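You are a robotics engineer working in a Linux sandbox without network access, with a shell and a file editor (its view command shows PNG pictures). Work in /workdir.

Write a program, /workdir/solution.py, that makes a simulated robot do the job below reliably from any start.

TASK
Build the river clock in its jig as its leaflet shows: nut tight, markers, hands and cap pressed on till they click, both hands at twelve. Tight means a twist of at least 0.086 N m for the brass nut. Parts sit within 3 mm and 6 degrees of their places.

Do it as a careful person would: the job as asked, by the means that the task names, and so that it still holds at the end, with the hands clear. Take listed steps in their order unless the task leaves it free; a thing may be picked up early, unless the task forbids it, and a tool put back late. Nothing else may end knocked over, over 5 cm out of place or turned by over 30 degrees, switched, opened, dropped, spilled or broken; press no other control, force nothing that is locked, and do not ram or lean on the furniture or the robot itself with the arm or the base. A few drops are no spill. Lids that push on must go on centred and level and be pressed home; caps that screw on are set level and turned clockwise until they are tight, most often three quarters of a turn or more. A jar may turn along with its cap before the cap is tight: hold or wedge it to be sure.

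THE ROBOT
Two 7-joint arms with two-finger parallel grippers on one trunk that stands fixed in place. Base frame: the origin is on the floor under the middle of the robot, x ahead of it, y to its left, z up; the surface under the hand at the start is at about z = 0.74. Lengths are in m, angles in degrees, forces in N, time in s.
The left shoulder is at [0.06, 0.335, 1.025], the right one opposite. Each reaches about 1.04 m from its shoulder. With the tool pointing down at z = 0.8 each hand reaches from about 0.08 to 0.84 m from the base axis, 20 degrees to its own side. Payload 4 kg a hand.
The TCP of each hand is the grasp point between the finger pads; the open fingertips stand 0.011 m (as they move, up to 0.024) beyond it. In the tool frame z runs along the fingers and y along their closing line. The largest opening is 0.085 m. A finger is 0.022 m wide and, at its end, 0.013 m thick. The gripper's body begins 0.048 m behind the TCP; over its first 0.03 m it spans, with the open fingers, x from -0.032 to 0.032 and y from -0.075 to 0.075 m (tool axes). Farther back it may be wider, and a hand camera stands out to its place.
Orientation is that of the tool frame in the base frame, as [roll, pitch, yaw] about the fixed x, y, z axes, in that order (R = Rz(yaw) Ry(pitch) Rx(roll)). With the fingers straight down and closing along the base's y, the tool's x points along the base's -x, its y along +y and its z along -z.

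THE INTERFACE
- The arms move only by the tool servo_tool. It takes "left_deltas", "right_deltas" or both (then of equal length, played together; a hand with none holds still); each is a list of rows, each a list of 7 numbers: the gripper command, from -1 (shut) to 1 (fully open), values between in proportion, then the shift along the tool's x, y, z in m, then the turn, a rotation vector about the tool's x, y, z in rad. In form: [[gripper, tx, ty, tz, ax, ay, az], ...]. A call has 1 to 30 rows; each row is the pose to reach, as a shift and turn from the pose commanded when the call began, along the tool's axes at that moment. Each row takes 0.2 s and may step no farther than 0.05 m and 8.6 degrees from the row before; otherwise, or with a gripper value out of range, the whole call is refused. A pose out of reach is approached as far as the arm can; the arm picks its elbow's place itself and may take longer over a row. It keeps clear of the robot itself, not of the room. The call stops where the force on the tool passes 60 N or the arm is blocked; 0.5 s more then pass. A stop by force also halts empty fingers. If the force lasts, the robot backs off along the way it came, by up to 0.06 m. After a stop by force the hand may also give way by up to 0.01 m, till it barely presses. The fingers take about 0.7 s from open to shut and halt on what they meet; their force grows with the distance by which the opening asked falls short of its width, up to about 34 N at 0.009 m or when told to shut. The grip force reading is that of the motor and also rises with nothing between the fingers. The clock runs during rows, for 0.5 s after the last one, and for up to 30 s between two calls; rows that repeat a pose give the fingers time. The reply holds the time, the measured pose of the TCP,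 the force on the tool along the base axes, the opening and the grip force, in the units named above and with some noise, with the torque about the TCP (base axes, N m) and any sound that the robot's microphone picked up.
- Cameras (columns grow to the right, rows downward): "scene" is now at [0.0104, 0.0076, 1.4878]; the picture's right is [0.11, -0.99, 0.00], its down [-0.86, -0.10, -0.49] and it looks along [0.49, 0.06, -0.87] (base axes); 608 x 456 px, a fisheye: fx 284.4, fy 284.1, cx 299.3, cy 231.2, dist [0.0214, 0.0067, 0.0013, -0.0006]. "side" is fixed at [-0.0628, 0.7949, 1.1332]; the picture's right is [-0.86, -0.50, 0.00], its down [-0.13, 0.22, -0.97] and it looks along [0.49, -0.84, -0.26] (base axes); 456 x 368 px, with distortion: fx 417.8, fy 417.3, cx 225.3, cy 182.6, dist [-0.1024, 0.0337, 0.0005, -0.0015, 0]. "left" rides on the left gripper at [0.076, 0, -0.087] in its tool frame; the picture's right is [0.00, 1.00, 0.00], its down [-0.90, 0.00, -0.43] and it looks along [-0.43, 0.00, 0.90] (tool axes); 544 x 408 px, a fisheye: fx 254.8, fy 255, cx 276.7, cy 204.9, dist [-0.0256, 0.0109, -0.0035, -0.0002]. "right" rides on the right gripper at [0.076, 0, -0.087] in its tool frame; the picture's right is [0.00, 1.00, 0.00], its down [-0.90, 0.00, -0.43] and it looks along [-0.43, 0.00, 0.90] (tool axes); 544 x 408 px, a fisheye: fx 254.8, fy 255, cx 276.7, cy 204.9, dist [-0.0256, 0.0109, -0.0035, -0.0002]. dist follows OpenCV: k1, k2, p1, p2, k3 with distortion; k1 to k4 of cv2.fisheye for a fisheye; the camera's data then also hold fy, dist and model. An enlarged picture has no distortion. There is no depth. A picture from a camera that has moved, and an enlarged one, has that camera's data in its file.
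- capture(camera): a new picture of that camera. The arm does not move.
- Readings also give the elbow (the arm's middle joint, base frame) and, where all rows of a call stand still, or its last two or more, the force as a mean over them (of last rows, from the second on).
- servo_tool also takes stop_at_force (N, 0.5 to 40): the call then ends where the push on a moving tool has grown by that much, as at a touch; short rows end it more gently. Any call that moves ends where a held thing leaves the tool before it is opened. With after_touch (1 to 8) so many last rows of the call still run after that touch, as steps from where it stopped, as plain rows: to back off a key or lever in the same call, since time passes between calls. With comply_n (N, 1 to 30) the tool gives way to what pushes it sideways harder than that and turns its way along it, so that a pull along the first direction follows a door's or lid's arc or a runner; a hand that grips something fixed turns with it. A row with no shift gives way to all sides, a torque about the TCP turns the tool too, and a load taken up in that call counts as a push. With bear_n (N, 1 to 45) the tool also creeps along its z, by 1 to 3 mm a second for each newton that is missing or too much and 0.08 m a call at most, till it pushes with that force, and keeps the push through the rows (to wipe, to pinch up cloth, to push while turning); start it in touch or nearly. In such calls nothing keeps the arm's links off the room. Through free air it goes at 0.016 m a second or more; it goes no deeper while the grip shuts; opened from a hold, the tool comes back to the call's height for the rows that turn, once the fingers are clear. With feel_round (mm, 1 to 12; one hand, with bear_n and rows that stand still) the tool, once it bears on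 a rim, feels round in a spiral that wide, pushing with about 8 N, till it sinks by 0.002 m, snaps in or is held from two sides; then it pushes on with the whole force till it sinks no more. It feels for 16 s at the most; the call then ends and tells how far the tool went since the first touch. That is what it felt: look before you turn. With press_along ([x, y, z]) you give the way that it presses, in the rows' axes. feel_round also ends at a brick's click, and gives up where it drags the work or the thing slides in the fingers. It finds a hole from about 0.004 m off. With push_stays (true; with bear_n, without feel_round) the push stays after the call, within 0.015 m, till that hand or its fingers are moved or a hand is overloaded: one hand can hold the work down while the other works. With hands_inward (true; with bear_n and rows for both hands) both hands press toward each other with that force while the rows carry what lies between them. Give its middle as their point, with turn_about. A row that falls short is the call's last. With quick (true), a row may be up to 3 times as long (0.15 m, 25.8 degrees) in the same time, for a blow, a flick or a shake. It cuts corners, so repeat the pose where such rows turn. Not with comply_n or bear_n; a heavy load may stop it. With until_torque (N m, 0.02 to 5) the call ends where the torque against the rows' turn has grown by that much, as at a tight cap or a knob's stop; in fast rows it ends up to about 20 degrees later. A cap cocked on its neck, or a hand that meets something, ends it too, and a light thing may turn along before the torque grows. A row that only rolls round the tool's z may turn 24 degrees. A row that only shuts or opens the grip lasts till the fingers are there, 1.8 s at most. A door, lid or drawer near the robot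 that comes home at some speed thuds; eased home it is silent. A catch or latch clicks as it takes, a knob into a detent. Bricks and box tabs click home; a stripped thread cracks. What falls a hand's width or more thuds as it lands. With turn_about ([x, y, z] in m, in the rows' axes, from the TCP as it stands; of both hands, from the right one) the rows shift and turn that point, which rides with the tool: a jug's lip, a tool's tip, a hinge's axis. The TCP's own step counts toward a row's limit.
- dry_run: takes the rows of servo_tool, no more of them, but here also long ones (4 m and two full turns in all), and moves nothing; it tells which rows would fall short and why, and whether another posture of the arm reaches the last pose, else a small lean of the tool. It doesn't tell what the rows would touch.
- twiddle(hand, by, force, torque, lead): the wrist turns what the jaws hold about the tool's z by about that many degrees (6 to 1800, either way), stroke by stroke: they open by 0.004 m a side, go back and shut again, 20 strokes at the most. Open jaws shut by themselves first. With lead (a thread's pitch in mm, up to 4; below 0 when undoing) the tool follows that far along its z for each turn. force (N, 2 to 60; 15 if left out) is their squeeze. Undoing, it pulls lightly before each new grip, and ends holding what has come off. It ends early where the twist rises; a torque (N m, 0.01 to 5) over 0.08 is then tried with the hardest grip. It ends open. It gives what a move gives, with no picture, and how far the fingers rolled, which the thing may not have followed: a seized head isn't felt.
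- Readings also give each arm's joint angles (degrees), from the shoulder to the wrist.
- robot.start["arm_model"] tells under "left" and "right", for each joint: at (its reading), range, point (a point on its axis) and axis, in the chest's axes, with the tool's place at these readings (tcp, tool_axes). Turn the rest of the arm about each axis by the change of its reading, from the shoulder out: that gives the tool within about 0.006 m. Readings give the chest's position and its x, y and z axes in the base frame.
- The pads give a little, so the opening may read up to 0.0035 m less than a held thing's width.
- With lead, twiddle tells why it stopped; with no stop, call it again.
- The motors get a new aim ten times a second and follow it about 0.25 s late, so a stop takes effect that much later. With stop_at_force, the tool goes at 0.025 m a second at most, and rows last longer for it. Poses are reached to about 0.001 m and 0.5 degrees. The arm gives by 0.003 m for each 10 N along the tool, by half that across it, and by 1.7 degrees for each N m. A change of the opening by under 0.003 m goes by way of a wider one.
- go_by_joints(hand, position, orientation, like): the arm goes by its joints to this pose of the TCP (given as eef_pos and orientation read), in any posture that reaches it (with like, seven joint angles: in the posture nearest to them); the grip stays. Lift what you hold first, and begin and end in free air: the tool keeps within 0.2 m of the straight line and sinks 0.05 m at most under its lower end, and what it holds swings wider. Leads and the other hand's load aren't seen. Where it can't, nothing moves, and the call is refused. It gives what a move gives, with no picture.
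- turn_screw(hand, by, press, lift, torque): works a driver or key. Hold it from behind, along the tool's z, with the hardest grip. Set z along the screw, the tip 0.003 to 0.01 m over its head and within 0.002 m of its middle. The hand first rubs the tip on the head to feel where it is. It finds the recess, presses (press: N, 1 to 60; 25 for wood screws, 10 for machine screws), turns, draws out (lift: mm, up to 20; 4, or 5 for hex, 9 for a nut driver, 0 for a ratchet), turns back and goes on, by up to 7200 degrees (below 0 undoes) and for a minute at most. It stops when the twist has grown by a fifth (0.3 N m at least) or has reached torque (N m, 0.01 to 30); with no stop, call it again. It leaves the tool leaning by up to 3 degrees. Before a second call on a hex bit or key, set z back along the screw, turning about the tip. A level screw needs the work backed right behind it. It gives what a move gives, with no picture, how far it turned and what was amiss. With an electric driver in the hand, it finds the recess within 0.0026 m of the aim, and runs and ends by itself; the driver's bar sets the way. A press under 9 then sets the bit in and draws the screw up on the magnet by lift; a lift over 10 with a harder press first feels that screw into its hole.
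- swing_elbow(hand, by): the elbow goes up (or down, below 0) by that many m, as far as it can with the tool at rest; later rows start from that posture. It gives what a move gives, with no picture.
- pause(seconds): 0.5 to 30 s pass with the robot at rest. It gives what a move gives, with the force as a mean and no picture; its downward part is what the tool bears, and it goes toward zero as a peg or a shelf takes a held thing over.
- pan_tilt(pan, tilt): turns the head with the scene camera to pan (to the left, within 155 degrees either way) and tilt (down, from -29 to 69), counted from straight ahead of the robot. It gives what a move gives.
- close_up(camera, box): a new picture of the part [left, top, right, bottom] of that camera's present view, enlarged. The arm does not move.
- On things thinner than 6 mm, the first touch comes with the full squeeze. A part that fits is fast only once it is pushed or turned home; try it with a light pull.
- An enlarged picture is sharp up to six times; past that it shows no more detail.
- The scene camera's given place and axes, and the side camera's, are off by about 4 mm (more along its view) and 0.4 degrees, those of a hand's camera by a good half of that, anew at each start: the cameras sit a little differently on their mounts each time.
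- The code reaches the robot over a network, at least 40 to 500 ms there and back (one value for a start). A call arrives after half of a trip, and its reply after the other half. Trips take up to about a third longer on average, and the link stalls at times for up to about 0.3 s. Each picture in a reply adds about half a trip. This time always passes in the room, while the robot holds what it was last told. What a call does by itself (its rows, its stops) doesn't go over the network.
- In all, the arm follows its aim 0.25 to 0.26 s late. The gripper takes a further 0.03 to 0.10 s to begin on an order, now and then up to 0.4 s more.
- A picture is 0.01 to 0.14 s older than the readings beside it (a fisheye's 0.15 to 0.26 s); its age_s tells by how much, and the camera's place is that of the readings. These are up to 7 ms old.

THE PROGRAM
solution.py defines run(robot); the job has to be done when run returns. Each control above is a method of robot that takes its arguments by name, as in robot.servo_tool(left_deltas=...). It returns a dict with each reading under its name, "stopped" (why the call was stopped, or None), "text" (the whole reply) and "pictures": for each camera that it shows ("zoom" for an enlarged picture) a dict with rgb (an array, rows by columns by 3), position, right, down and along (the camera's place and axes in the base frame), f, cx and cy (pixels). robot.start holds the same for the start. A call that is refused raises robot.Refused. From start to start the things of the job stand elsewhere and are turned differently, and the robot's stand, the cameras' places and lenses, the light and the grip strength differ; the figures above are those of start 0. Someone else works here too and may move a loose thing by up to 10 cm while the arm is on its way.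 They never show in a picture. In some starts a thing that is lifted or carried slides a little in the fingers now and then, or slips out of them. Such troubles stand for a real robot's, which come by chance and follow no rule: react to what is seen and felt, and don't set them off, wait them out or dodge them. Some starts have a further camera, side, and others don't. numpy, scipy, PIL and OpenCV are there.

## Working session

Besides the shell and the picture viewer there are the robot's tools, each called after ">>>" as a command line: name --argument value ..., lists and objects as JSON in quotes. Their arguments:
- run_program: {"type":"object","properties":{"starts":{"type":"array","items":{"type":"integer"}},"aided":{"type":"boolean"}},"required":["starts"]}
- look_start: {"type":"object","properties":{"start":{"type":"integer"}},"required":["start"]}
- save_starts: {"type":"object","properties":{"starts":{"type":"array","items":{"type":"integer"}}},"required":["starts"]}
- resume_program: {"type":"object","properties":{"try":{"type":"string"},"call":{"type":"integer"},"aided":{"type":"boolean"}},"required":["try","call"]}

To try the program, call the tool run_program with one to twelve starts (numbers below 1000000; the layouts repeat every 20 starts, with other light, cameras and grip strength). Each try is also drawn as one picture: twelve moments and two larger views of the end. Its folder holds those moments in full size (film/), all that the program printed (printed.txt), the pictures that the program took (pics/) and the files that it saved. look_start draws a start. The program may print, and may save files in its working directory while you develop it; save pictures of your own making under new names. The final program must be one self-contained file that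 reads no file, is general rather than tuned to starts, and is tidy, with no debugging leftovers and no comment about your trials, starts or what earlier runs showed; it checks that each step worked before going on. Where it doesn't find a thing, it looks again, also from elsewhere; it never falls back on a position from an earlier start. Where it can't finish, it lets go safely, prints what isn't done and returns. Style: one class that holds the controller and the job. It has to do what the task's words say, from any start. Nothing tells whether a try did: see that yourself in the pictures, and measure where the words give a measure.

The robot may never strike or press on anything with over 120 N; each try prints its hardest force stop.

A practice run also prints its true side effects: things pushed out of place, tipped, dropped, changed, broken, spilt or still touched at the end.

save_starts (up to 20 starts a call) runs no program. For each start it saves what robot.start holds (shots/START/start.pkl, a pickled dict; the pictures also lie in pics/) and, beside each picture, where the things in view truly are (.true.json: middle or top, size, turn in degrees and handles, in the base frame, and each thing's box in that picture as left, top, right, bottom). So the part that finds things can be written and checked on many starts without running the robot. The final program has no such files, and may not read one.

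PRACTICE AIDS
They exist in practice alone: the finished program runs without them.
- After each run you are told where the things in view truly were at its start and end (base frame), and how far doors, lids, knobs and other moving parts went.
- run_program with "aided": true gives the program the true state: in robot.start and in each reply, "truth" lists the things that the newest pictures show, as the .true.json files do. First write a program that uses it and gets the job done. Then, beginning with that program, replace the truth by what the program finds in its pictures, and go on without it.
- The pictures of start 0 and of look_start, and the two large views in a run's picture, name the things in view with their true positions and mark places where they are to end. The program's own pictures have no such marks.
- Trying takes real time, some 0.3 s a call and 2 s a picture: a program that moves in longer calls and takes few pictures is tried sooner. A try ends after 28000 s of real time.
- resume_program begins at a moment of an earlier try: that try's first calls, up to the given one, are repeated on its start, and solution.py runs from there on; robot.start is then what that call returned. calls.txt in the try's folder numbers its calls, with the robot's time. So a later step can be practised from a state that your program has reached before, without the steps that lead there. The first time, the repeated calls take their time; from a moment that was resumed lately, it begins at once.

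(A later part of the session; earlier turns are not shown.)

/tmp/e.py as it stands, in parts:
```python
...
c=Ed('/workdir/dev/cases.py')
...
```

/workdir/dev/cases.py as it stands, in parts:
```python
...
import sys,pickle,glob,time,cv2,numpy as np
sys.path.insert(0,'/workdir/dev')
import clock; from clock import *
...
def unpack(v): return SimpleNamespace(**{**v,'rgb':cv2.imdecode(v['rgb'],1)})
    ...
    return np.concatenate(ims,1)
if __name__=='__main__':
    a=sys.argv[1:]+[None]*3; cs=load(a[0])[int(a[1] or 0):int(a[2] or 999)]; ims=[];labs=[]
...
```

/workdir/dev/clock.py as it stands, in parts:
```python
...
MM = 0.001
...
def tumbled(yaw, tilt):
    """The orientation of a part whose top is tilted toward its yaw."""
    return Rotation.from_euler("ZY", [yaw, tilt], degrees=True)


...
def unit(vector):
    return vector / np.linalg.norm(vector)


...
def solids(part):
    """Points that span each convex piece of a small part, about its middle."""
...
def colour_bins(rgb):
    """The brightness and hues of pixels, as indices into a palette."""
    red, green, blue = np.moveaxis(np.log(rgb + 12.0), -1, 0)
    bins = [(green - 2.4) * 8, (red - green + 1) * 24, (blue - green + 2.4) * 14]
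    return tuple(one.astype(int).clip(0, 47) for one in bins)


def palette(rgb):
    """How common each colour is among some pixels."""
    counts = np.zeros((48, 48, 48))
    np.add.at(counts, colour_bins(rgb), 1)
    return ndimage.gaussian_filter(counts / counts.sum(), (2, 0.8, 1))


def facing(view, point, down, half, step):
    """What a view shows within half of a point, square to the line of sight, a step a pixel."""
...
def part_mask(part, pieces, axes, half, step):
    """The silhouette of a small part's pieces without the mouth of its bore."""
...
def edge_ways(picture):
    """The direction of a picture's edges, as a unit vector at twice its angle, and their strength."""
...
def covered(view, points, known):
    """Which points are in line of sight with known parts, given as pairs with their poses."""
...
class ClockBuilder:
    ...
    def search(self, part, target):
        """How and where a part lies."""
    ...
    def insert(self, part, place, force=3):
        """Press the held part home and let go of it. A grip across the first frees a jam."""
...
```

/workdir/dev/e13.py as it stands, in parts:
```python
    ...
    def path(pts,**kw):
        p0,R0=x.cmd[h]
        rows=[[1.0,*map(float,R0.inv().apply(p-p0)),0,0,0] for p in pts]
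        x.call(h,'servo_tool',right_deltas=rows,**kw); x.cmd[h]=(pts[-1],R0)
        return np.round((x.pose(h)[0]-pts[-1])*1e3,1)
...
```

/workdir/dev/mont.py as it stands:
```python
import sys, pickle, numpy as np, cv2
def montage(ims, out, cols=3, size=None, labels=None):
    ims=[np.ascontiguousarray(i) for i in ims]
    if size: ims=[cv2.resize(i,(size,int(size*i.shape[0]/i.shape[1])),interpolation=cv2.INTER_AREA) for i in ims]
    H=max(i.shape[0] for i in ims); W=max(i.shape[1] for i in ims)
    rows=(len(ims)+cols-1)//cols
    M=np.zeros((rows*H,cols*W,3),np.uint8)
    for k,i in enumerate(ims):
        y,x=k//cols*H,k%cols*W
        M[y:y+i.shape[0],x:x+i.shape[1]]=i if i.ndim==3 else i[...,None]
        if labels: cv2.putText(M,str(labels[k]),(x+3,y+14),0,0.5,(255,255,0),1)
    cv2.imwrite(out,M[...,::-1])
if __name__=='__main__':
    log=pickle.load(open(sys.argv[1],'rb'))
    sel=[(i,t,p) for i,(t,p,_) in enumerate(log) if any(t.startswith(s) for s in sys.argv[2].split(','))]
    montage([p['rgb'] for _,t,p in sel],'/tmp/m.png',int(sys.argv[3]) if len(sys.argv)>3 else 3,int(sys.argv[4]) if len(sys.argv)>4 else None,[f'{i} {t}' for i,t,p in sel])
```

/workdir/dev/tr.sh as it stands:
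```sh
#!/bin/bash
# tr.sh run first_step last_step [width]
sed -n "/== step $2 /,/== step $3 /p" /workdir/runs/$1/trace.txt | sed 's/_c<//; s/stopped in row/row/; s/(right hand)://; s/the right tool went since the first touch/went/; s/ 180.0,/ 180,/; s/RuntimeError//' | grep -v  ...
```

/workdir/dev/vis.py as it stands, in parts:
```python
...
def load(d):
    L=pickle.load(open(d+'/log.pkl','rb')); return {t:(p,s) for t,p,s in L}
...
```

View /tmp/m.png

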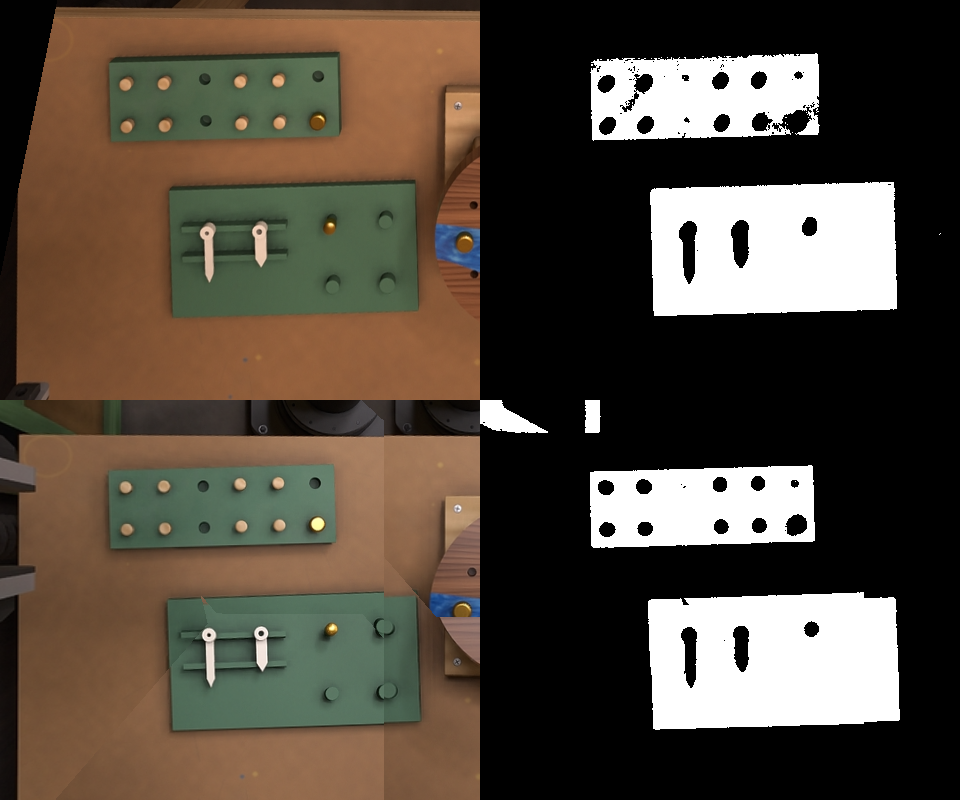

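```bash
cd /workdir && dev/tr.sh 047_start1008 9 10 160 | head -32; echo; dev/tr.sh 047_start1001 14 15 160 | head -60
```

```text
== step 9 marker 12 after call 176
177 t556.7 settle<travel r [444.4 -118.8 810.0] 180.1,0.1,89.9 F[0.4 0.1 0.6] op27.4
    FIT#46 see<grasp score 0.49 at [445.2 -115.5 756.0] yaw 90.0 d [0.2 3.5 0.0] 0.0
179 t559.8 settle<descend r [444.5 -115.2 781.6] 180,0.1,89.9 F[0.4 0.1 0.5] op27.4
180 t561.0 grip<take r [444.3 -115.1 781.5] 180,0.1,89.9 F[0.7 -0.2 -0.6] op15.7
184 t570.6 settle<offer r [528.8 76.4 873.5] 179.9,0.0,89.9 F[-0.3 -0.1 0.1] op15.7
    FIT#47 see<straighten score 0.42 at [528.5 76.7 848.0] yaw 89.9 d [-0.4 0.7 0.0] 0.0
    FIT#48 set_marker score 0.43 at [529.3 76.0 826.0] yaw 90.0 d [1.1 0.5 0.0] 0.0
186 t573.0 lower<insert r [529.2 75.6 866.1] 179.9,0.0,89.9 F[0.8 0.9 0.5] op15.7
187 t576.8 bear<lower r [530.1 76.4 859.6] 179.9,0.0,90.0 F[-0.4 -0.5 2.4] op15.7
189 t581.6 bear<push r [530.0 76.3 859.3] 179.3,-0.7,90.0 F[0.6 0.6 16.6] op15.7
191 t584.1 grip<release r [528.9 75.7 858.7] 179.9,0.0,90.0 F[-0.5 0.3 -0.7] op21.3
192 t587.5 insert<set_marker r [529.7 76.1 860.4] 180,0.0,0.1 F[-0.2 -1.6 2.0] op22.1
193 t588.8 grip<take r [530.2 76.7 864.9] 180.1,-0.2,0.0 F[0.3 -1.1 7.4] op0.1
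194 t590.4 grip<take r [530.0 76.2 864.6] 179.9,0.1,0.0 F[0.8 0.1 0.2] op21.9
!!  marker 12 ('the fingers missed it')
    TUMBLED#0 BRASS ev 63 score 0.29 guess [523.8 67.3 832.0] at [526.0 73.8 832.1] yaw 221 tilt 48
    PLAN cost 4 yaw 221 lean -0 later 48 tips [523.6 71.8 826.0] plain True ground 0.826
207 t623.1 pick_up<retrieve r [523.1 71.3 862.4] 180,-0.1,-138.9 F[-0.6 0.3 -0.3] op26.9
208 t625.5 pick_up<retrieve r [524.6 71.7 849.8] 180,-0.1,-138.9 F[-0.4 -0.5 2.6] op26.9
209 t626.9 grip<take r [524.8 71.7 850.3] 180,0.0,-138.9 F[0.7 -0.2 3.2] op16.2
211 t629.5 shift<comes_loose r [524.7 71.9 854.3] 179.9,0.0,-138.9 F[-0.2 0.3 -0.7] op16.2
212 t631.2 comes_loose<pick_up r [524.5 71.9 854.1] 179.9,-0.1,-138.9 F[0.2 0.2 -0.2] op16.2
213 t633.6 pick_up<retrieve r [523.4 72.4 921.0] 179.9,-0.1,-138.9 F[0.1 -0.2 -0.2] op16.2
214 t637.1 travel<lay_down r [505.3 33.2 914.7] 180.2,0.1,124.2 F[0.0 -0.4 -1.3] op16.2
220 t646.3 settle<travel r [504.4 33.4 867.5] 179.9,-47.9,124.1 F[-0.5 -0.3 -0.9] op16.2
221 t649.9 shift<probe r [503.6 32.3 849.7] 179.9,-47.9,124.1 F[0.8 0.0 0.8] op16.2 row 14  touch
222 t651.1 grip<lay_down r [503.6 32.3 849.6] 179.9,-47.9,124.1 F[-0.2 0.2 0.5] op26.3
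223 t653.2 shift<lay_down r [515.4 18.8 886.9] 179.7,-47.9,124.0 F[0.2 -0.2 0.2] op26.3
    TUMBLED#1 BRASS ev 86 score 0.43 guess [497.8 43.1 833.0] at [495.8 43.4 834.5] yaw 79 tilt 6
    PLAN cost 3 yaw 169 lean -0 later 0 tips [495.9 43.9 834.1] plain True ground 0.826
234 t673.3 settle<travel r [495.6 43.8 891.3] 179.9,-0.3,169.0 F[0.1 0.9 -0.4] op27.0

== step 14 marker 5 after call 368
371 t849.6 settle<travel r [354.6 -98.2 811.9] 180.2,0.1,89.8 F[0.5 0.0 0.1] op23.8
    FIT#60 see<grasp score 0.59 at [355.2 -96.7 756.0] yaw 90.0 d [-0.3 0.3 0.0] 0.0
373 t852.1 settle<descend r [354.6 -97.1 782.6] 180.2,0.1,89.9 F[0.0 0.6 0.6] op23.8
375 t854.7 settle<descend r [356.2 -98.2 782.2] 180.2,0.1,89.9 F[0.7 -0.2 0.6] op23.8
377 t857.4 settle<descend r [356.4 -95.4 780.9] 180.2,0.1,89.9 F[-0.7 -0.2 0.4] op23.8
379 t860.1 settle<descend r [356.0 -96.9 780.5] 180.2,0.1,89.9 F[0.3 0.1 0.6] op23.8
381 t862.7 settle<descend r [355.4 -97.6 783.9] 180.2,0.1,89.8 F[0.3 0.0 0.1] op23.8
382 t863.7 grip<take r [355.8 -97.3 783.7] 180.2,0.1,89.9 F[0.1 -0.5 -0.4] op11.8
386 t872.0 settle<offer r [410.8 38.9 875.8] 180,-0.2,89.7 F[-0.9 -0.2 -0.6] op11.8
    FIT#61 see<straighten score 0.29 at [410.5 38.4 848.1] yaw 89.7 d [-0.3 -1.2 0.0] 0.0
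    FIT#62 set_marker score 0.52 at [412.4 37.4 826.0] yaw 90.0 d [1.2 0.4 0.0] 0.0
388 t873.9 lower<insert r [412.6 39.9 866.8] 180,-0.3,89.7 F[-0.2 0.2 0.1] op11.8
389 t877.5 bear<lower r [413.9 38.5 861.9] 180,-0.3,89.7 F[0.7 0.2 2.9] op11.8
391 t881.9 bear<push r [414.4 38.6 859.5] 179.5,-0.6,89.8 F[-0.2 0.3 16.2] op11.8
393 t883.8 grip<release r [414.1 39.5 859.1] 180,-0.2,89.7 F[-0.5 1.0 0.3] op17.5
394 t887.0 insert<set_marker r [412.8 39.1 860.0] 180.2,0.2,0.0 F[0.4 -0.1 0.4] op17.5
395 t888.0 grip<take r [412.6 39.2 860.0] 180.2,0.2,0.0 F[-0.8 0.4 -0.3] op11.8
396 t891.6 bear<push r [415.5 40.7 859.1] 180.8,-0.5,-0.1 F[-0.1 -0.1 17.4] op11.8
398 t893.4 grip<release r [416.3 41.8 859.1] 180.2,0.0,-0.1 F[-0.1 0.4 -0.4] op17.7
399 t896.6 insert<set_marker r [415.4 40.9 859.2] 180.2,0.2,89.9 F[0.4 0.3 -0.7] op17.7
400 t897.6 grip<take r [415.7 40.7 859.2] 180.2,0.2,89.9 F[-0.9 -0.1 0.9] op11.5
401 t901.2 bear<push r [416.6 44.1 853.5] 179.4,-0.6,89.9 F[-0.6 0.6 16.3] op11.5
403 t903.0 grip<release r [415.8 45.2 854.2] 180,-0.1,89.9 F[0.3 0.3 -0.6] op17.7
406 t907.5 settle<travel r [411.4 36.9 873.4] 180,-0.1,89.9 F[-0.3 -0.2 0.0] op0.0
407 t909.5 shift<probe r [410.9 38.2 866.8] 180,-0.2,89.9 F[0.2 -0.2 0.7] op0.0 row 7  touch
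408 t913.0 bear<push r [410.4 40.4 863.3] 179.4,-0.7,89.8 F[-0.7 -0.8 16.9] op0.0
!!  marker 5 ("it didn't click")
    TUMBLED#5 MAPLE ev 63 score 0.45 guess [443.6 42.0 832.0] at [443.3 44.3 831.4] yaw 0 tilt 174
    PLAN cost 79 yaw 45 lean -0 later 66 tips [443.8 44.3 826.0] plain True ground 0.826
421 t939.6 pick_up<retrieve r [444.7 43.9 862.0] 180.1,-0.1,45.0 F[-0.2 0.4 -0.6] op22.6
422 t941.8 pick_up<retrieve r [443.5 45.4 851.6] 180.1,-0.1,45.0 F[0.4 -0.3 3.5] op22.6
423 t943.1 grip<take r [443.2 45.1 851.9] 180.1,-0.1,45.0 F[-0.6 0.4 4.3] op12.0
425 t945.4 shift<comes_loose r [442.6 43.7 854.9] 180.1,0.0,44.9 F[0.5 0.9 -0.4] op12.0
426 t946.9 comes_loose<pick_up r [442.6 43.9 854.8] 180.1,0.0,45.0 F[0.1 -0.1 0.4] op12.0
427 t948.9 pick_up<retrieve r [442.8 44.2 921.0] 180.1,0.0,45.0 F[-1.3 -0.5 0.2] op12.0
428 t951.9 travel<lay_down r [507.8 25.3 915.5] 180.2,-0.1,123.9 F[0.4 -0.1 -0.1] op12.0
435 t960.7 settle<travel r [507.3 24.2 864.0] 180,-66.1,124.2 F[0.7 0.1 -0.5] op12.0
436 t964.4 shift<probe r [508.2 24.8 846.2] 179.9,-66.1,124.2 F[0.0 -0.6 1.4] op12.0 row 15  touch
437 t965.4 grip<lay_down r [507.1 22.7 847.6] 179.9,-66.0,124.2 F[0.2 -0.8 0.0] op22.4
438 t967.4 shift<lay_down r [521.3 6.5 874.8] 179.9,-66.0,124.2 F[0.1 0.3 -0.2] op22.4
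    TUMBLED#6 MAPLE ev 103 score 0.60 guess [496.2 40.9 833.0] at [507.7 32.2 830.1] yaw 120 tilt 78
    PLAN cost 7 yaw 120 lean -10 later 66 tips [506.0 35.1 827.9] plain False ground 0.826
450 t984.6 travel<pick_up r [497.5 49.6 941.6] 179.9,-0.2,119.8 F[0.3 -0.2 -0.6] op23.2
453 t990.6 pick_up<retrieve r [502.9 41.6 864.5] 179.7,10.0,119.7 F[-0.2 -0.5 -0.1] op23.2
454 t993.2 pick_up<retrieve r [503.1 37.9 851.9] 179.9,10.0,119.9 F[0.1 0.2 1.6] op23.2 row 8  touch
455 t994.2 grip<take r [502.9 37.9 852.2] 179.9,10.0,119.9 F[-0.5 -0.3 0.9] op12.1
457 t996.2 shift<comes_loose r [503.3 38.0 855.1] 179.8,10.0,119.9 F[0.3 0.8 0.3] op12.1
458 t997.8 comes_loose<pick_up r [503.2 37.9 854.9] 179.9,10.0,119.9 F[0.5 -0.3 -0.4] op12.1
459 t999.9 pick_up<retrieve r [497.2 47.4 921.3] 179.8,10.0,119.9 F[0.4 0.1 -0.2] op12.1
461 t1001.9 travel<lay_down r [507.1 24.5 914.8] 180.1,0.0,124.0 F[0.6 1.3 -0.3] op12.1
467 t1009.0 settle<travel r [507.0 24.3 865.2] 180.2,-66.0,123.9 F[-0.6 0.3 -0.1] op12.1
468 t1012.6 shift<probe r [507.7 24.6 847.2] 180.1,-66.0,123.9 F[0.1 -0.1 1.7] op12.1 row 15  touch
469 t1013.6 grip<lay_down r [508.4 23.5 846.9] 180.2,-66.0,123.9 F[1.1 0.4 0.5] op22.5
470 t1015.6 shift<lay_down r [519.8 7.6 878.5] 180.1,-66.0,124.0 F[0.1 -0.1 0.3] op22.5
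    TUMBLED#7 MAPLE ev 81 score 0.58 guess [496.2 40.9 833.0] at [496.6 39.3 833.6] yaw 8 tilt 0
    PLAN cost 0 yaw 83 lean -0 later 0 tips [496.6 39.3 834.1] plain True ground 0.826
482 t1037.0 settle<travel r [496.5 41.3 890.4] 179.8,0.2,83.0 F[-0.2 -0.6 0.0] op23.8
    FIT#63 see<grasp score 0.52 at [497.3 40.3 836.0] yaw 83.0 d [0.7 1.0 0.0] 0.0
484 t1039.5 settle<descend r [497.3 41.5 860.7] 179.8,0.2,82.9 F[-0.8 0.0 -0.2] op23.8
```

```bash
cd /workdir && cat > dev/mstat.py <<'E'
import re,glob,sys,numpy as np
for f in sorted(glob.glob(f'/workdir/runs/{sys.argv[1]}/trace.txt')):
    t=open(f).read(); row=[]
    for m in re.finditer(r'== step \d+ marker (\d+) .*?(?=\n== step)',t,re.S):
        s=m.group(0); tk=re.search(r'grip<take r \[(\S+) (\S+) (\S+)\]',s)
        if not tk or 'lower<insert' not in s: continue
        s=s[s.index('lower<insert'):]; s=s.split('!!')[0]; z0=float(tk.group(3))+70
        ev=[]
        for l in s.split('\n'):
            k=re.search(r'bear<(lower|push) r \[(\S+) (\S+) (\S+)\]',l)
            if k: ev.append(('f' if 'went' in l else k.group(1)[0])+f'{float(k.group(4))-z0:.1f}'+('*' if 'snap' in l or 'click' in l else ''))
        row.append(m.group(1)+':'+','.join(ev))
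    print(f.split('/')[-2][-4:],' '.join(row))
E
python3 dev/mstat.py '047*'
```

```text
1000 12:l5.8,p-1.1* 3:l6.3,p-1.7* 6:l6.4,p-0.3*
1001 12:l6.1,p-1.7* 3:l5.5,p-2.0* 6:l6.5,p-0.3* 9:l10.5,l6.6,p-0.2* 4:l6.3,p-1.1* 5:l8.2,p5.8,p5.4,p-0.2,p9.6 7:l4.8,p-2.0* 8:l6.3,p-1.6* 10:l9.7,l5.7,p-1.2* 11:l9.0,l6.8,p-0.8* 1:l8.1,l7.8,f4.3,p0.4* 2:l7.0,p-1.5*
1002 12:l8.6,l6.3,p-0.6* 3:l7.5,p-1.7* 6:l8.1,p-0.1* 9:l8.4,l7.3,p-0.7* 4:l8.1,l7.8,f4.7,p-1.7,p-1.0,p-0.6,p4.2* 5:l9.8,l7.3,p-2.2* 7:l9.0,l6.8,p-1.8,p0.0,p-1.7,p3.4* 8:l7.0,p-1.5* 10:l6.8,p-1.3* 11:l7.0,p-1.7* 1:l6.7,p-2.5,p-2.1,p-0.8,p3.8* 2:l5.8,p-1.9,p-2.6,p-2.6,p3.9*
1003 12:l7.2,p-1.1* 3:l6.4,p-1.3* 6:l5.6,p-1.3* 9:l5.9,p-2.3* 4:l6.4,p-1.6* 5:l5.7,p-1.6* 7:l6.7,p-1.4* 8:l7.7,p-1.0* 10:l6.7,p-0.6* 11:l5.7,p-1.6* 1:l8.5,l8.3,f3.7,p-1.8* 2:l6.3,p-1.6*
1004 12:l9.5,l9.5,f5.0,p-0.2* 3:l6.8,p-0.7* 6:l6.8,p-2.0* 9:l7.4,p0.4* 4:l6.2,p-2.5* 5:l9.1,l6.4,p-1.8* 7:l6.2,p-1.1* 8:l6.5,p-0.6* 10:l9.1,l7.3,p-1.0* 11:l8.1,p-0.2* 1:l8.3,l8.3,f5.3,p-1.6* 2:l7.5,p0.9*
1005 
1006 12:l7.0,p-0.2* 3:l8.1,l7.2,p-0.8* 6:l9.4,l9.4,f4.0,p-1.1* 9:l9.4,l6.6,p0.1* 4:l5.1,p-1.4* 5:l7.3,p-1.5* 7:l6.0,p-3.0* 8:l6.6,p-2.6* 10:l9.4,l5.4,p-0.5* 11:l10.4,l8.7,f4.3,p-1.5* 1:l8.0,p-1.1* 2:l7.0,p-1.1*
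1007 
1008 12:l8.1,p7.8 3:l10.8,l10.8,f4.8,p-0.4* 6:l5.7,p-3.3* 9:l6.9,p-1.3* 4:l6.8,p-2.1* 5:l7.3,p-1.7* 7:l7.9,p-1.2* 8:l9.4,l7.0,p-0.3* 10:l9.0,l10.3,f4.5,p-0.3* 11:l7.4,p0.6* 1:l6.5,p-1.7* 2:l8.1,p0.6*
1009 12:l8.1,p-0.3* 3:l9.8,l10.0,f4.4,p-1.4* 6:l7.7,p-1.0* 9:l8.6,l6.9,p-0.2* 4:l7.5,p-0.9* 5:l7.9,p-2.6* 7:l6.5,p-2.0*
```

```bash
cd /workdir && grep -E "^(91[2-9]|92[0-3]|61[2-9]|62[0-6]) t" runs/047_start1009/trace.txt | cut -c1-220; python3 - <<'E'
from PIL import Image
im=Image.open('/workdir/runs/047_start1009/film.png'); print(im.size)
E
```

```text
612 t1451.7 travel<pick_up r [476.7 -92.7 915.8] 180.0,0.1,85.8 F[-0.1 -0.2 0.2] op26.8
613 t1452.6 lean<travel r [474.3 -92.2 914.6] 180.0,-12.1,85.9 F[0.0 1.6 0.4] op26.8
614 t1453.6 lean<travel r [475.6 -92.8 915.4] 179.9,-25.0,86.0 F[0.8 0.3 0.7] op26.8 ELBOW [0.2679, -0.3747, 1.3861]
615 t1455.5 lean<travel r [475.4 -92.5 915.4] 180.0,-25.0,86.0 F[-0.3 0.0 0.0] op26.8 right hand out of reach, approached as far as the arm can: row 1
616 t1456.4 lean<travel r [475.2 -92.8 915.7] 180.0,-37.4,86.3 F[0.1 0.5 0.0] op26.8
617 t1457.4 lean<travel r [475.3 -92.0 915.8] 179.8,-49.9,86.4 F[-0.4 -0.3 0.4] op26.8 ELBOW [0.2915, -0.3929, 1.3704]
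618 t1458.6 lean<travel r [475.3 -92.5 915.9] 180.0,-49.9,86.2 F[0.3 0.7 -0.6] op26.8 right hand out of reach, approached as far as the arm can: row 1 ELBOW [0.288, -0.3641, 1.3779]
619 t1461.0 settle<travel r [475.6 -90.0 810.4] 180.1,-49.9,86.2 F[0.1 0.2 1.2] op26.8 ELBOW [0.3677, -0.3804, 1.3064]
620 t1463.9 pick_up<retrieve r [478.4 -45.7 769.9] 180.0,-49.9,86.2 F[0.1 -1.0 0.5] op26.8
621 t1466.0 pick_up<retrieve r [479.0 -40.2 765.5] 180.0,-49.9,86.2 F[-0.2 -0.3 1.0] op26.8 stopped in row 7 (right hand): touch
622 t1467.4 grip<take r [479.0 -41.5 767.4] 179.9,-49.9,86.3 F[-0.5 -1.9 2.7] op0.2
623 t1468.3 grip<take r [478.9 -40.0 766.3] 180.0,-49.9,86.3 F[0.3 -0.3 0.0] op26.6
624 t1470.3 pick_up<retrieve r [474.5 -90.9 808.9] 179.9,-49.9,86.3 F[-0.5 -0.3 -0.1] op26.6 ELBOW [0.3672, -0.3811, 1.3054]
625 t1472.2 rise<travel r [473.6 -91.9 915.7] 179.8,-49.8,86.3 F[0.2 -0.1 -0.2] op26.6 ELBOW [0.2888, -0.364, 1.3754]
912 t2152.2 settle<travel r [358.1 -230.8 915.2] 180.1,-0.2,-0.2 F[-0.6 -0.2 -1.1] op30.1
914 t2174.9 travel<pick_up r [393.4 -71.8 915.6] 179.9,-0.1,75.3 F[-0.6 -0.7 -0.1] op24.6
915 t2176.0 lean<travel r [393.5 -72.2 915.6] 180.0,-12.4,75.1 F[0.4 1.3 0.5] op24.6
916 t2176.9 lean<travel r [391.8 -72.0 915.1] 180.0,-24.6,75.1 F[0.1 0.0 0.2] op24.6
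917 t2178.0 lean<travel r [391.7 -71.7 915.3] 180.0,-37.4,75.2 F[0.6 0.2 0.1] op24.6 ELBOW [0.2237, -0.416, 1.4074]
918 t2179.6 lean<travel r [391.7 -71.8 915.2] 180.0,-37.5,75.2 F[-0.4 -0.2 0.7] op24.6 right hand out of reach, approached as far as the arm can: row 1 ELBOW [0.205, -0.3732, 1.4165]
919 t2181.0 lean<travel r [389.7 -69.6 915.4] 178.2,-45.8,76.9 F[0.3 -0.1 -0.3] op24.6 the right upper arm leant on something, up to 46 N stopped in row 2 (right hand): the arm was blocked (upper arm on something outside
920 t2182.6 lean<park r [390.2 -70.6 914.3] 180.2,-30.7,77.2 F[0.8 0.4 0.2] op24.6 the right upper arm leant on something, up to 51 N
921 t2183.7 lean<park r [389.6 -69.9 914.2] 180.3,-15.1,76.9 F[0.4 0.6 1.1] op24.6
922 t2184.9 lean<park r [391.1 -69.8 915.5] 179.9,0.1,76.8 F[-0.2 1.0 0.3] op24.6
923 t2187.0 park<clear_away r [451.7 -270.7 1039.5] 179.9,-0.3,90.2 F[0.3 0.3 0.3] op24.6
(1280, 1000)
```

View /workdir/runs/047_start1009/film.png

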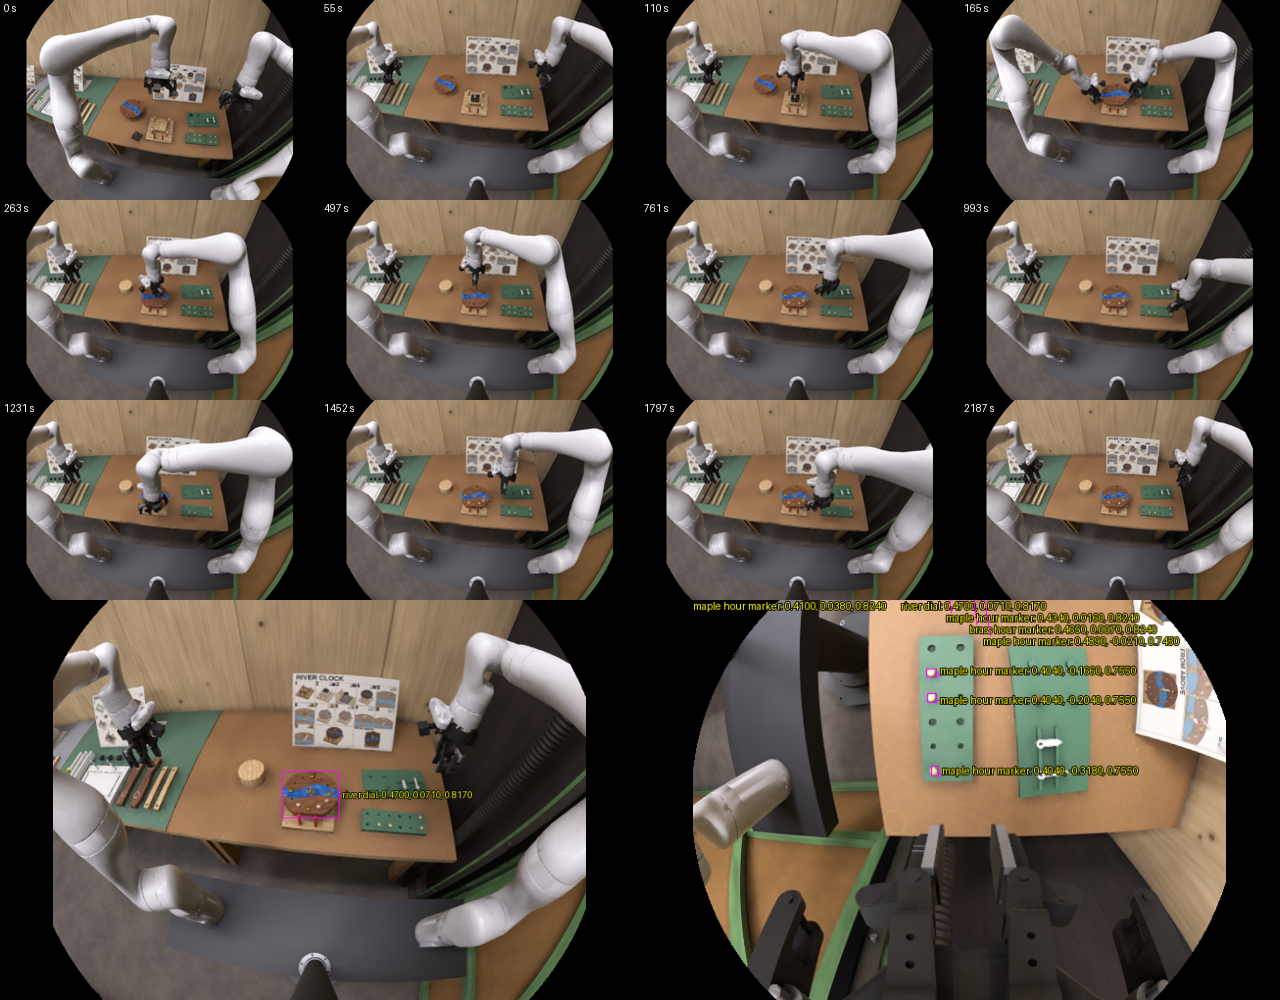

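```bash
cd /workdir && grep -E "^(919|920) t" runs/047_start1009/trace.txt | cut -c100-; grep -l "leant on" runs/*/trace.txt; for d in runs/*/dev.pkl; do python3 - $d <<'E'
import pickle,sys
try:
    d=pickle.load(open(sys.argv[1],'rb')); c=d.get('cases',[])
    if c: print(sys.argv[1].split('/')[1],len(c),'colours' in c[0],'known' in c[0],bool(c[0]['truth']),end=' | ')
except Exception as e: print(sys.argv[1],'ERR',end=' | ')
E
done
```

```text
per arm leant on something, up to 46 N stopped in row 2 (right hand): the arm was blocked (upper arm on something outside);  ELBOW [0.2657, -0.4977, 1.3534]
arm leant on something, up to 51 N
runs/039_start4/trace.txt
runs/044_start0/trace.txt
runs/044_start12/trace.txt
runs/044_start4/trace.txt
runs/044_start6/trace.txt
runs/047_start1004/trace.txt
runs/047_start1009/trace.txt
039_start4 26 False False True | 040_start4 5 True True True | 042_start7 8 True True True | 042_start9 18 True True True | 046_start11 14 True True True | 046_start13 8 True True True | 046_start15 5 True True True | 046_start16 12 True True False | 046_start17 23 True True True | 047_start1000 195 True True False | 047_start1001 8 True True False | 047_start1004 3 True True False | 047_start1006 3 True True False | 047_start1007 51 True True False | 047_start1008 2 True True False | 047_start1009 116 True True False | 
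```

```bash
cd /workdir && grep -B7 -A3 "leant on" runs/047_start1004/trace.txt | cut -c1-330; for r in 044_start0 044_start12 044_start4 044_start6 039_start4; do grep -m1 "leant on" runs/$r/trace.txt | cut -c1-260; done
```

```text
376 t936.8 travel<pick_up r [410.5 -101.7 913.8] 179.9,-0.1,82.0 F[0.2 0.5 0.6] op22.5
377 t938.0 lean<travel r [410.3 -101.2 915.5] 179.9,-12.5,82.1 F[-0.3 0.2 -0.4] op22.5
378 t939.1 lean<travel r [410.2 -101.3 915.3] 179.9,-24.9,82.2 F[0.1 0.0 -0.4] op22.5
379 t940.2 lean<travel r [409.9 -101.8 914.9] 180.0,-37.3,82.1 F[-0.1 -0.3 0.3] op22.5 ELBOW [0.2309, -0.4236, 1.3972]
380 t941.8 lean<travel r [411.0 -101.3 915.8] 180.1,-37.3,82.0 F[0.4 -0.3 -0.2] op22.5 right hand out of reach, approached as far as the arm can: row 1 ELBOW [0.2195, -0.3859, 1.4127]
381 t942.9 lean<travel r [411.2 -101.7 916.2] 179.8,-50.2,82.3 F[0.0 -0.6 0.2] op22.5 ELBOW [0.2546, -0.4796, 1.3656]
382 t944.7 lean<travel r [411.3 -102.2 915.7] 179.8,-50.2,82.3 F[-0.5 -0.7 -0.1] op22.5 right hand out of reach, approached as far as the arm can: row 1 ELBOW [0.2496, -0.4046, 1.3947]
383 t947.2 settle<travel r [410.4 -101.9 810.5] 180.0,-50.0,81.9 F[0.0 -0.1 0.4] op22.5 the right upper arm leant on something, up to 29 N
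384 t950.3 pick_up<retrieve r [416.0 -56.2 772.7] 180.1,-50.0,81.9 F[0.7 -0.8 -0.3] op22.5
385 t952.8 pick_up<retrieve r [418.5 -48.2 763.3] 180.0,-50.0,81.9 F[0.0 -0.5 -0.2] op22.5 stopped in row 8 (right hand): touch
386 t954.1 grip<take r [418.6 -48.2 763.5] 180.0,-50.0,81.9 F[0.4 0.6 0.9] op12.0
36 t52.4 settle<run r [518.1 -401.9 807.7] 180.0,-8.7,90.9 F[0.4 1.2 -0.1] op31.3 the right forearm leant on something, up to 24 N stopped in row 3 (right hand): the arm was blocked;  the measured one ELBOW [0.307, -0.4408, 1.345]
38 t64.2 settle<run r [502.4 -391.0 798.8] 179.8,-8.9,91.1 F[-0.5 -0.5 1.3] op31.0 the right forearm leant on something, up to 17 N stopped in row 3 (right hand): the arm was blocked (forearm on something outside);  t ELBOW [0.3043, -0.4417, 1.3466]
36 t53.2 settle<run r [498.3 -394.1 798.1] 180.2,-8.5,90.5 F[0.4 0.4 -0.9] op31.5 the right forearm leant on something, up to 18 N stopped in row 3 (right hand): the arm was blocked (forearm on something outside);  t ELBOW [0.3048, -0.437, 1.3498]
51 t73.5 settle<run r [500.9 -394.3 810.7] 180.0,-8.0,90.9 F[-0.1 -0.5 -0.4] op31.2 the right forearm leant on something, up to 27 N stopped in row 3 (right hand): the arm was blocked (forearm on something outside);  t ELBOW [0.2948, -0.44, 1.3524]
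297 t622.5 settle<travel r [494.4 22.3 917.0] 179.4,-37.5,84.1 F[-0.4 -0.2 -0.8] op15.9 the right upper arm leant on something, up to 30 N stopped in row 3 (right hand): the arm was blocked (upper arm on something outside);  ELBOW [0.3603, -0.4218, 1.304]
```

```bash
cd /workdir && cat > dev/feat.py <<'E'
import sys,pickle; sys.path.insert(0,'/workdir/dev')
from cases import *
def feats(c):
    part=getattr(clock,c['part']); views=[unpack(v) for v in c['views']]; f=SimpleNamespace(**c['found'])
    known=[(getattr(clock,n),q) for n,q in c['known']]; colours=c['colours'].astype(float)
    pieces=solids(part); size=np.linalg.norm(np.concatenate(pieces),axis=1).max()+3*MM; step=0.3*MM; out=[]
    down=unit(np.cross(*(f.middle-v.origin for v in views)))
    for v in views:
        p=facing(v,f.middle,down,size+1.2*MM,step); common=palette(v.rgb[::3,::3])
        own,other=(s[colour_bins(p.rgb)] for s in (colours+1e-6,common))
        ways,strength=edge_ways(np.log(p.rgb.astype('f4')+12)); like=(own-other)/(own+other)*colours.any()
        cov=covered(v,p.points,known); like[cov]=0; strength[cov]=0
        mask=part_mask(part,pieces,tumbled(f.yaw,f.tilt).as_matrix().T@p.axes,size,step); tw,ts=edge_ways(mask); r=[]
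        best=None
        for k in (0.03,0.01,0.004):
            a=signal.fftconvolve(ways*strength/(strength+k),(tw*ts)[::-1,::-1],'valid',(0,1)).sum(2)/ts.sum(); r.append(a.max())
        r.append(signal.fftconvolve(like,mask[::-1,::-1],'valid').mean()/mask.sum()); out.append(r)
    return np.array(out)
if __name__=='__main__':
    rows=[]
    for c in load('04[0267]_*'):
        f=SimpleNamespace(**c['found'])
        if f.score<0.08: continue
        rows.append((c['id'],c['part'],f.score,feats(c),f.middle,c['guess'],c['truth'],f.tilt))
    pickle.dump(rows,open('/tmp/feat.pkl','wb'))
E
time python3 dev/feat.py; python3 - <<'E'
import pickle,numpy as np
rows=pickle.load(open('/tmp/feat.pkl','rb')); print(len(rows))
for i,p,s,F,m,g,t,tilt in sorted(rows,key=lambda r:-r[3][:,1].mean())[20:]:
    if F[:,1].mean()<0.2 and s<0.22: continue
    print(i[1:],p[:3],f'{s:.2f} e',*[f'{x:.2f}' for x in F[:,1]],'c',*[f'{x:.1f}' for x in F[:,3]],'z',int(m[2]*1000),'dg',int(np.linalg.norm(m-g)*1000),'dt',int(np.linalg.norm(m-t[0]['centre'])*1000) if t else '')
E
```

```text
134
46:17#7 RUB 0.60 e 0.84 0.87 c 0.4 0.7 z 742 dg 4 dt 1
46:17#3 RUB 0.64 e 0.85 0.86 c 0.6 0.7 z 739 dg 7 dt 1
46:17#1 RUB 0.60 e 0.84 0.87 c 0.4 0.7 z 740 dg 6 dt 1
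40:4#2 STE 0.31 e 0.86 0.86 c 0.5 -0.8 z 827 dg 2 dt 0
46:17#17 RUB 0.60 e 0.85 0.86 c 0.6 0.4 z 740 dg 6 dt 1
46:11#1 RUB 0.69 e 0.85 0.86 c 0.7 0.7 z 737 dg 9 dt 4
40:4#3 STE 0.54 e 0.86 0.84 c 0.4 0.3 z 826 dg 1 dt 1
46:17#5 RUB 0.63 e 0.85 0.85 c 0.6 0.6 z 741 dg 5 dt 1
46:13#1 STE 0.35 e 0.91 0.79 c 0.4 -0.6 z 827 dg 5 dt 1
46:17#11 RUB 0.64 e 0.85 0.85 c 0.6 0.6 z 740 dg 6 dt 1
46:17#18 RUB 0.59 e 0.85 0.85 c 0.6 0.5 z 742 dg 4 dt 2
46:17#6 RUB 0.60 e 0.85 0.85 c 0.6 0.5 z 742 dg 4 dt 2
46:16#2 MIN 0.69 e 0.85 0.84 c 0.7 0.7 z 827 dg 1 dt 
46:17#12 RUB 0.61 e 0.84 0.85 c 0.6 0.6 z 740 dg 7 dt 1
46:13#6 NUT 0.26 e 0.85 0.82 c -0.1 -0.7 z 744 dg 6 dt 
46:15#4 NUT 0.33 e 0.85 0.82 c -0.2 -0.1 z 831 dg 1 dt 
40:4#4 STE 0.59 e 0.80 0.86 c 0.3 0.7 z 826 dg 3 dt 1
47:1006#2 CAP 0.45 e 0.84 0.82 c 0.2 0.1 z 829 dg 3 dt 
46:13#2 STE 0.29 e 0.77 0.89 c -0.1 -0.2 z 828 dg 2 dt 2
46:16#3 MIN 0.68 e 0.79 0.87 c 0.7 0.8 z 828 dg 0 dt 
46:13#7 NUT 0.29 e 0.85 0.81 c -0.2 -0.3 z 829 dg 3 dt 
46:16#1 MIN 0.65 e 0.86 0.79 c 0.8 0.6 z 826 dg 5 dt 
46:17#22 NUT 0.40 e 0.84 0.80 c -0.3 0.4 z 828 dg 5 dt 
47:1008#1 BRA 0.43 e 0.78 0.85 c 0.3 0.2 z 834 dg 2 dt 
46:16#0 HOU 0.67 e 0.82 0.81 c 0.7 0.8 z 757 dg 8 dt 
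47:1001#4 BRA 0.41 e 0.89 0.73 c 0.3 0.1 z 832 dg 2 dt 
46:11#6 NUT 0.19 e 0.82 0.80 c -0.6 -0.6 z 743 dg 7 dt 
47:1001#7 MAP 0.58 e 0.75 0.87 c 0.5 0.6 z 833 dg 1 dt 
42:7#5 BRA 0.50 e 0.84 0.78 c 0.6 0.2 z 835 dg 25 dt 0
46:15#3 NUT 0.41 e 0.81 0.80 c 0.2 0.0 z 747 dg 0 dt 
47:1004#2 MAP 0.62 e 0.73 0.88 c 0.5 0.7 z 836 dg 3 dt 
47:1008#0 BRA 0.29 e 0.77 0.83 c 0.0 -0.1 z 832 dg 6 dt 
42:7#0 BRA 0.43 e 0.80 0.79 c 0.5 0.0 z 836 dg 3 dt 2
42:7#7 BRA 0.57 e 0.75 0.84 c 0.5 0.5 z 836 dg 3 dt 1
47:1006#0 NUT 0.56 e 0.81 0.78 c 0.5 0.5 z 762 dg 14 dt 
47:1001#3 BRA 0.41 e 0.82 0.76 c 0.1 0.3 z 748 dg 1 dt 
46:11#13 NUT 0.26 e 0.77 0.80 c -0.5 -0.1 z 741 dg 33 dt 
47:1001#0 BRA 0.29 e 0.82 0.73 c -0.0 -0.0 z 746 dg 5 dt 
46:16#7 CAP 0.39 e 0.79 0.74 c 0.3 0.1 z 745 dg 2 dt 
46:16#8 CAP 0.39 e 0.79 0.74 c 0.3 0.1 z 744 dg 0 dt 
47:1004#1 MAP 0.55 e 0.75 0.78 c 0.6 0.4 z 832 dg 2 dt 
42:9#9 MAP 0.49 e 0.76 0.77 c 0.2 0.5 z 829 dg 1 dt 1
47:1009#3 MAP 0.21 e 0.75 0.77 c -0.3 -0.1 z 746 dg 3 dt 
47:1009#58 MAP 0.26 e 0.76 0.76 c -0.2 -0.1 z 744 dg 5 dt 
47:1009#86 MAP 0.19 e 0.76 0.76 c -0.4 -0.1 z 743 dg 13 dt 
47:1006#1 CAP 0.62 e 0.75 0.75 c 0.7 0.6 z 756 dg 3 dt 
47:1009#69 MAP 0.18 e 0.75 0.75 c -0.7 -0.1 z 745 dg 1 dt 
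47:1009#76 MAP 0.14 e 0.74 0.75 c -0.5 -0.3 z 743 dg 13 dt 
46:16#10 CAP 0.46 e 0.78 0.71 c 0.3 0.4 z 745 dg 3 dt 
47:1009#106 MAP 0.21 e 0.74 0.74 c -0.3 -0.2 z 744 dg 11 dt 
46:16#9 CAP 0.42 e 0.72 0.76 c 0.3 0.2 z 747 dg 11 dt 
47:1009#75 MAP 0.19 e 0.73 0.75 c -0.4 -0.2 z 742 dg 6 dt 
47:1001#6 MAP 0.60 e 0.73 0.75 c 0.7 0.6 z 830 dg 14 dt 
46:16#11 CAP 0.43 e 0.75 0.72 c -0.0 0.5 z 747 dg 1 dt 
47:1009#105 MAP 0.18 e 0.72 0.74 c -0.3 -0.3 z 743 dg 4 dt 
47:1009#1 MAP 0.39 e 0.71 0.76 c 0.4 0.2 z 831 dg 30 dt 
46:16#5 MIN 0.62 e 0.71 0.74 c 0.8 0.8 z 754 dg 2 dt 
47:1009#89 MAP 0.16 e 0.71 0.74 c -0.5 -0.2 z 744 dg 5 dt 
46:13#4 STE 0.37 e 0.74 0.70 c -0.2 0.6 z 827 dg 5 dt 1
47:1009#90 MAP 0.17 e 0.70 0.74 c -0.5 -0.1 z 743 dg 13 dt 
47:1009#59 MAP 0.21 e 0.71 0.73 c -0.4 -0.1 z 745 dg 9 dt 
42:9#2 MAP 0.49 e 0.54 0.90 c 0.1 0.6 z 837 dg 9 dt 1
46:16#6 MIN 0.61 e 0.72 0.72 c 0.8 0.7 z 757 dg 2 dt 
47:1009#60 MAP 0.14 e 0.70 0.74 c -0.7 -0.1 z 745 dg 13 dt 
46:16#4 MIN 0.61 e 0.69 0.74 c 0.7 0.7 z 752 dg 14 dt 
42:9#1 MAP 0.48 e 0.70 0.73 c 0.4 0.5 z 837 dg 19 dt 0
46:13#5 STE 0.37 e 0.70 0.73 c 0.0 0.4 z 828 dg 1 dt 2
42:7#6 BRA 0.52 e 0.64 0.77 c 0.4 0.5 z 833 dg 21 dt 1
47:1009#87 MAP 0.43 e 0.75 0.66 c 0.2 0.5 z 831 dg 33 dt 
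47:1009#36 MAP 0.24 e 0.68 0.73 c -0.3 -0.0 z 742 dg 11 dt 
42:9#0 MAP 0.40 e 0.70 0.71 c 0.5 0.1 z 833 dg 4 dt 6
47:1007#12 RUB 0.08 e 0.73 0.66 c -1.0 -1.0 z 802 dg 28 dt 
47:1009#19 MAP 0.19 e 0.65 0.73 c -0.4 -0.1 z 746 dg 12 dt 
47:1009#0 MAP 0.24 e 0.66 0.72 c -0.2 -0.0 z 745 dg 1 dt 
47:1009#85 MAP 0.16 e 0.65 0.72 c -0.5 -0.1 z 750 dg 5 dt 
47:1009#35 MAP 0.22 e 0.65 0.72 c -0.2 -0.1 z 745 dg 1 dt 
47:1001#5 MAP 0.45 e 0.69 0.66 c 0.6 0.1 z 831 dg 2 dt 
47:1009#49 MAP 0.23 e 0.64 0.72 c -0.1 -0.1 z 746 dg 6 dt 
46:17#0 RUB 0.55 e 0.61 0.71 c 0.6 0.7 z 833 dg 7 dt 0
47:1009#18 MAP 0.20 e 0.63 0.69 c -0.2 -0.0 z 748 dg 2 dt 
47:1009#48 MAP 0.08 e 0.72 0.59 c -0.7 -0.2 z 744 dg 16 dt 
40:4#1 RUB 0.39 e 0.64 0.61 c 0.3 0.4 z 806 dg 16 dt 1
47:1004#0 MAP 0.34 e 0.60 0.60 c 0.4 0.2 z 746 dg 0 dt 
46:11#0 RUB 0.40 e 0.58 0.61 c 0.3 0.5 z 833 dg 27 dt 1
42:9#3 MAP 0.36 e 0.28 0.83 c 0.0 0.6 z 836 dg 7 dt 1
42:9#17 MAP 0.28 e 0.75 0.28 c 0.5 0.1 z 845 dg 16 dt 13
42:9#12 MAP 0.25 e 0.41 0.46 c 0.4 0.2 z 757 dg 3 dt 149
42:9#13 MAP 0.24 e 0.41 0.39 c 0.4 0.2 z 756 dg 0 dt 150
42:9#11 MAP 0.35 e 0.41 0.38 c 0.7 0.6 z 754 dg 83 dt 151
47:1009#51 MAP 0.14 e 0.34 0.42 c -0.0 0.1 z 762 dg 32 dt 
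47:1009#21 MAP 0.11 e 0.34 0.40 c -0.0 0.1 z 762 dg 33 dt 
47:1009#15 MAP 0.11 e 0.39 0.35 c 0.0 0.0 z 763 dg 10 dt 
47:1009#62 MAP 0.10 e 0.33 0.40 c -0.0 0.1 z 760 dg 33 dt 
47:1009#38 MAP 0.12 e 0.33 0.40 c 0.0 0.1 z 762 dg 33 dt 
47:1009#92 MAP 0.08 e 0.31 0.40 c -0.0 0.1 z 761 dg 33 dt 
47:1009#115 MAP 0.34 e 0.34 0.35 c 0.7 0.7 z 758 dg 25 dt 
47:1009#114 MAP 0.24 e 0.40 0.28 c 0.5 0.4 z 806 dg 22 dt 
47:1009#9 MAP 0.19 e 0.39 0.25 c 0.4 0.3 z 811 dg 31 dt 
47:1009#99 MAP 0.22 e 0.33 0.31 c 0.5 0.4 z 755 dg 11 dt 
47:1009#27 MAP 0.24 e 0.17 0.43 c 0.3 0.6 z 815 dg 39 dt 
47:1009#29 MAP 0.25 e 0.29 0.31 c 0.5 0.5 z 756 dg 22 dt 
42:9#15 MAP 0.23 e 0.29 0.29 c 0.5 0.3 z 755 dg 82 dt 149
47:1009#57 MAP 0.17 e 0.28 0.29 c 0.4 0.3 z 754 dg 36 dt 
47:1009#91 MAP 0.16 e 0.25 0.27 c 0.6 0.2 z 759 dg 79 dt 
47:1009#37 MAP 0.14 e 0.24 0.26 c 0.5 0.3 z 768 dg 71 dt 
47:1007#0 RUB 0.13 e 0.18 0.30 c 0.3 0.0 z 769 dg 26 dt 
47:1009#61 MAP 0.16 e 0.20 0.28 c 0.6 0.1 z 757 dg 81 dt 
47:1009#56 MAP 0.28 e 0.17 0.28 c 0.8 0.6 z 718 dg 121 dt 
47:1009#12 MAP 0.18 e 0.25 0.19 c 0.6 0.3 z 801 dg 41 dt 
47:1009#83 MAP 0.27 e 0.24 0.13 c 0.5 0.8 z 721 dg 117 dt 
40:4#0 RUB 0.31 e 0.16 0.18 c 0.5 0.7 z 797 dg 30 dt 17
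real	0m23.447s
user	0m22.611s
sys	0m1.076s
```

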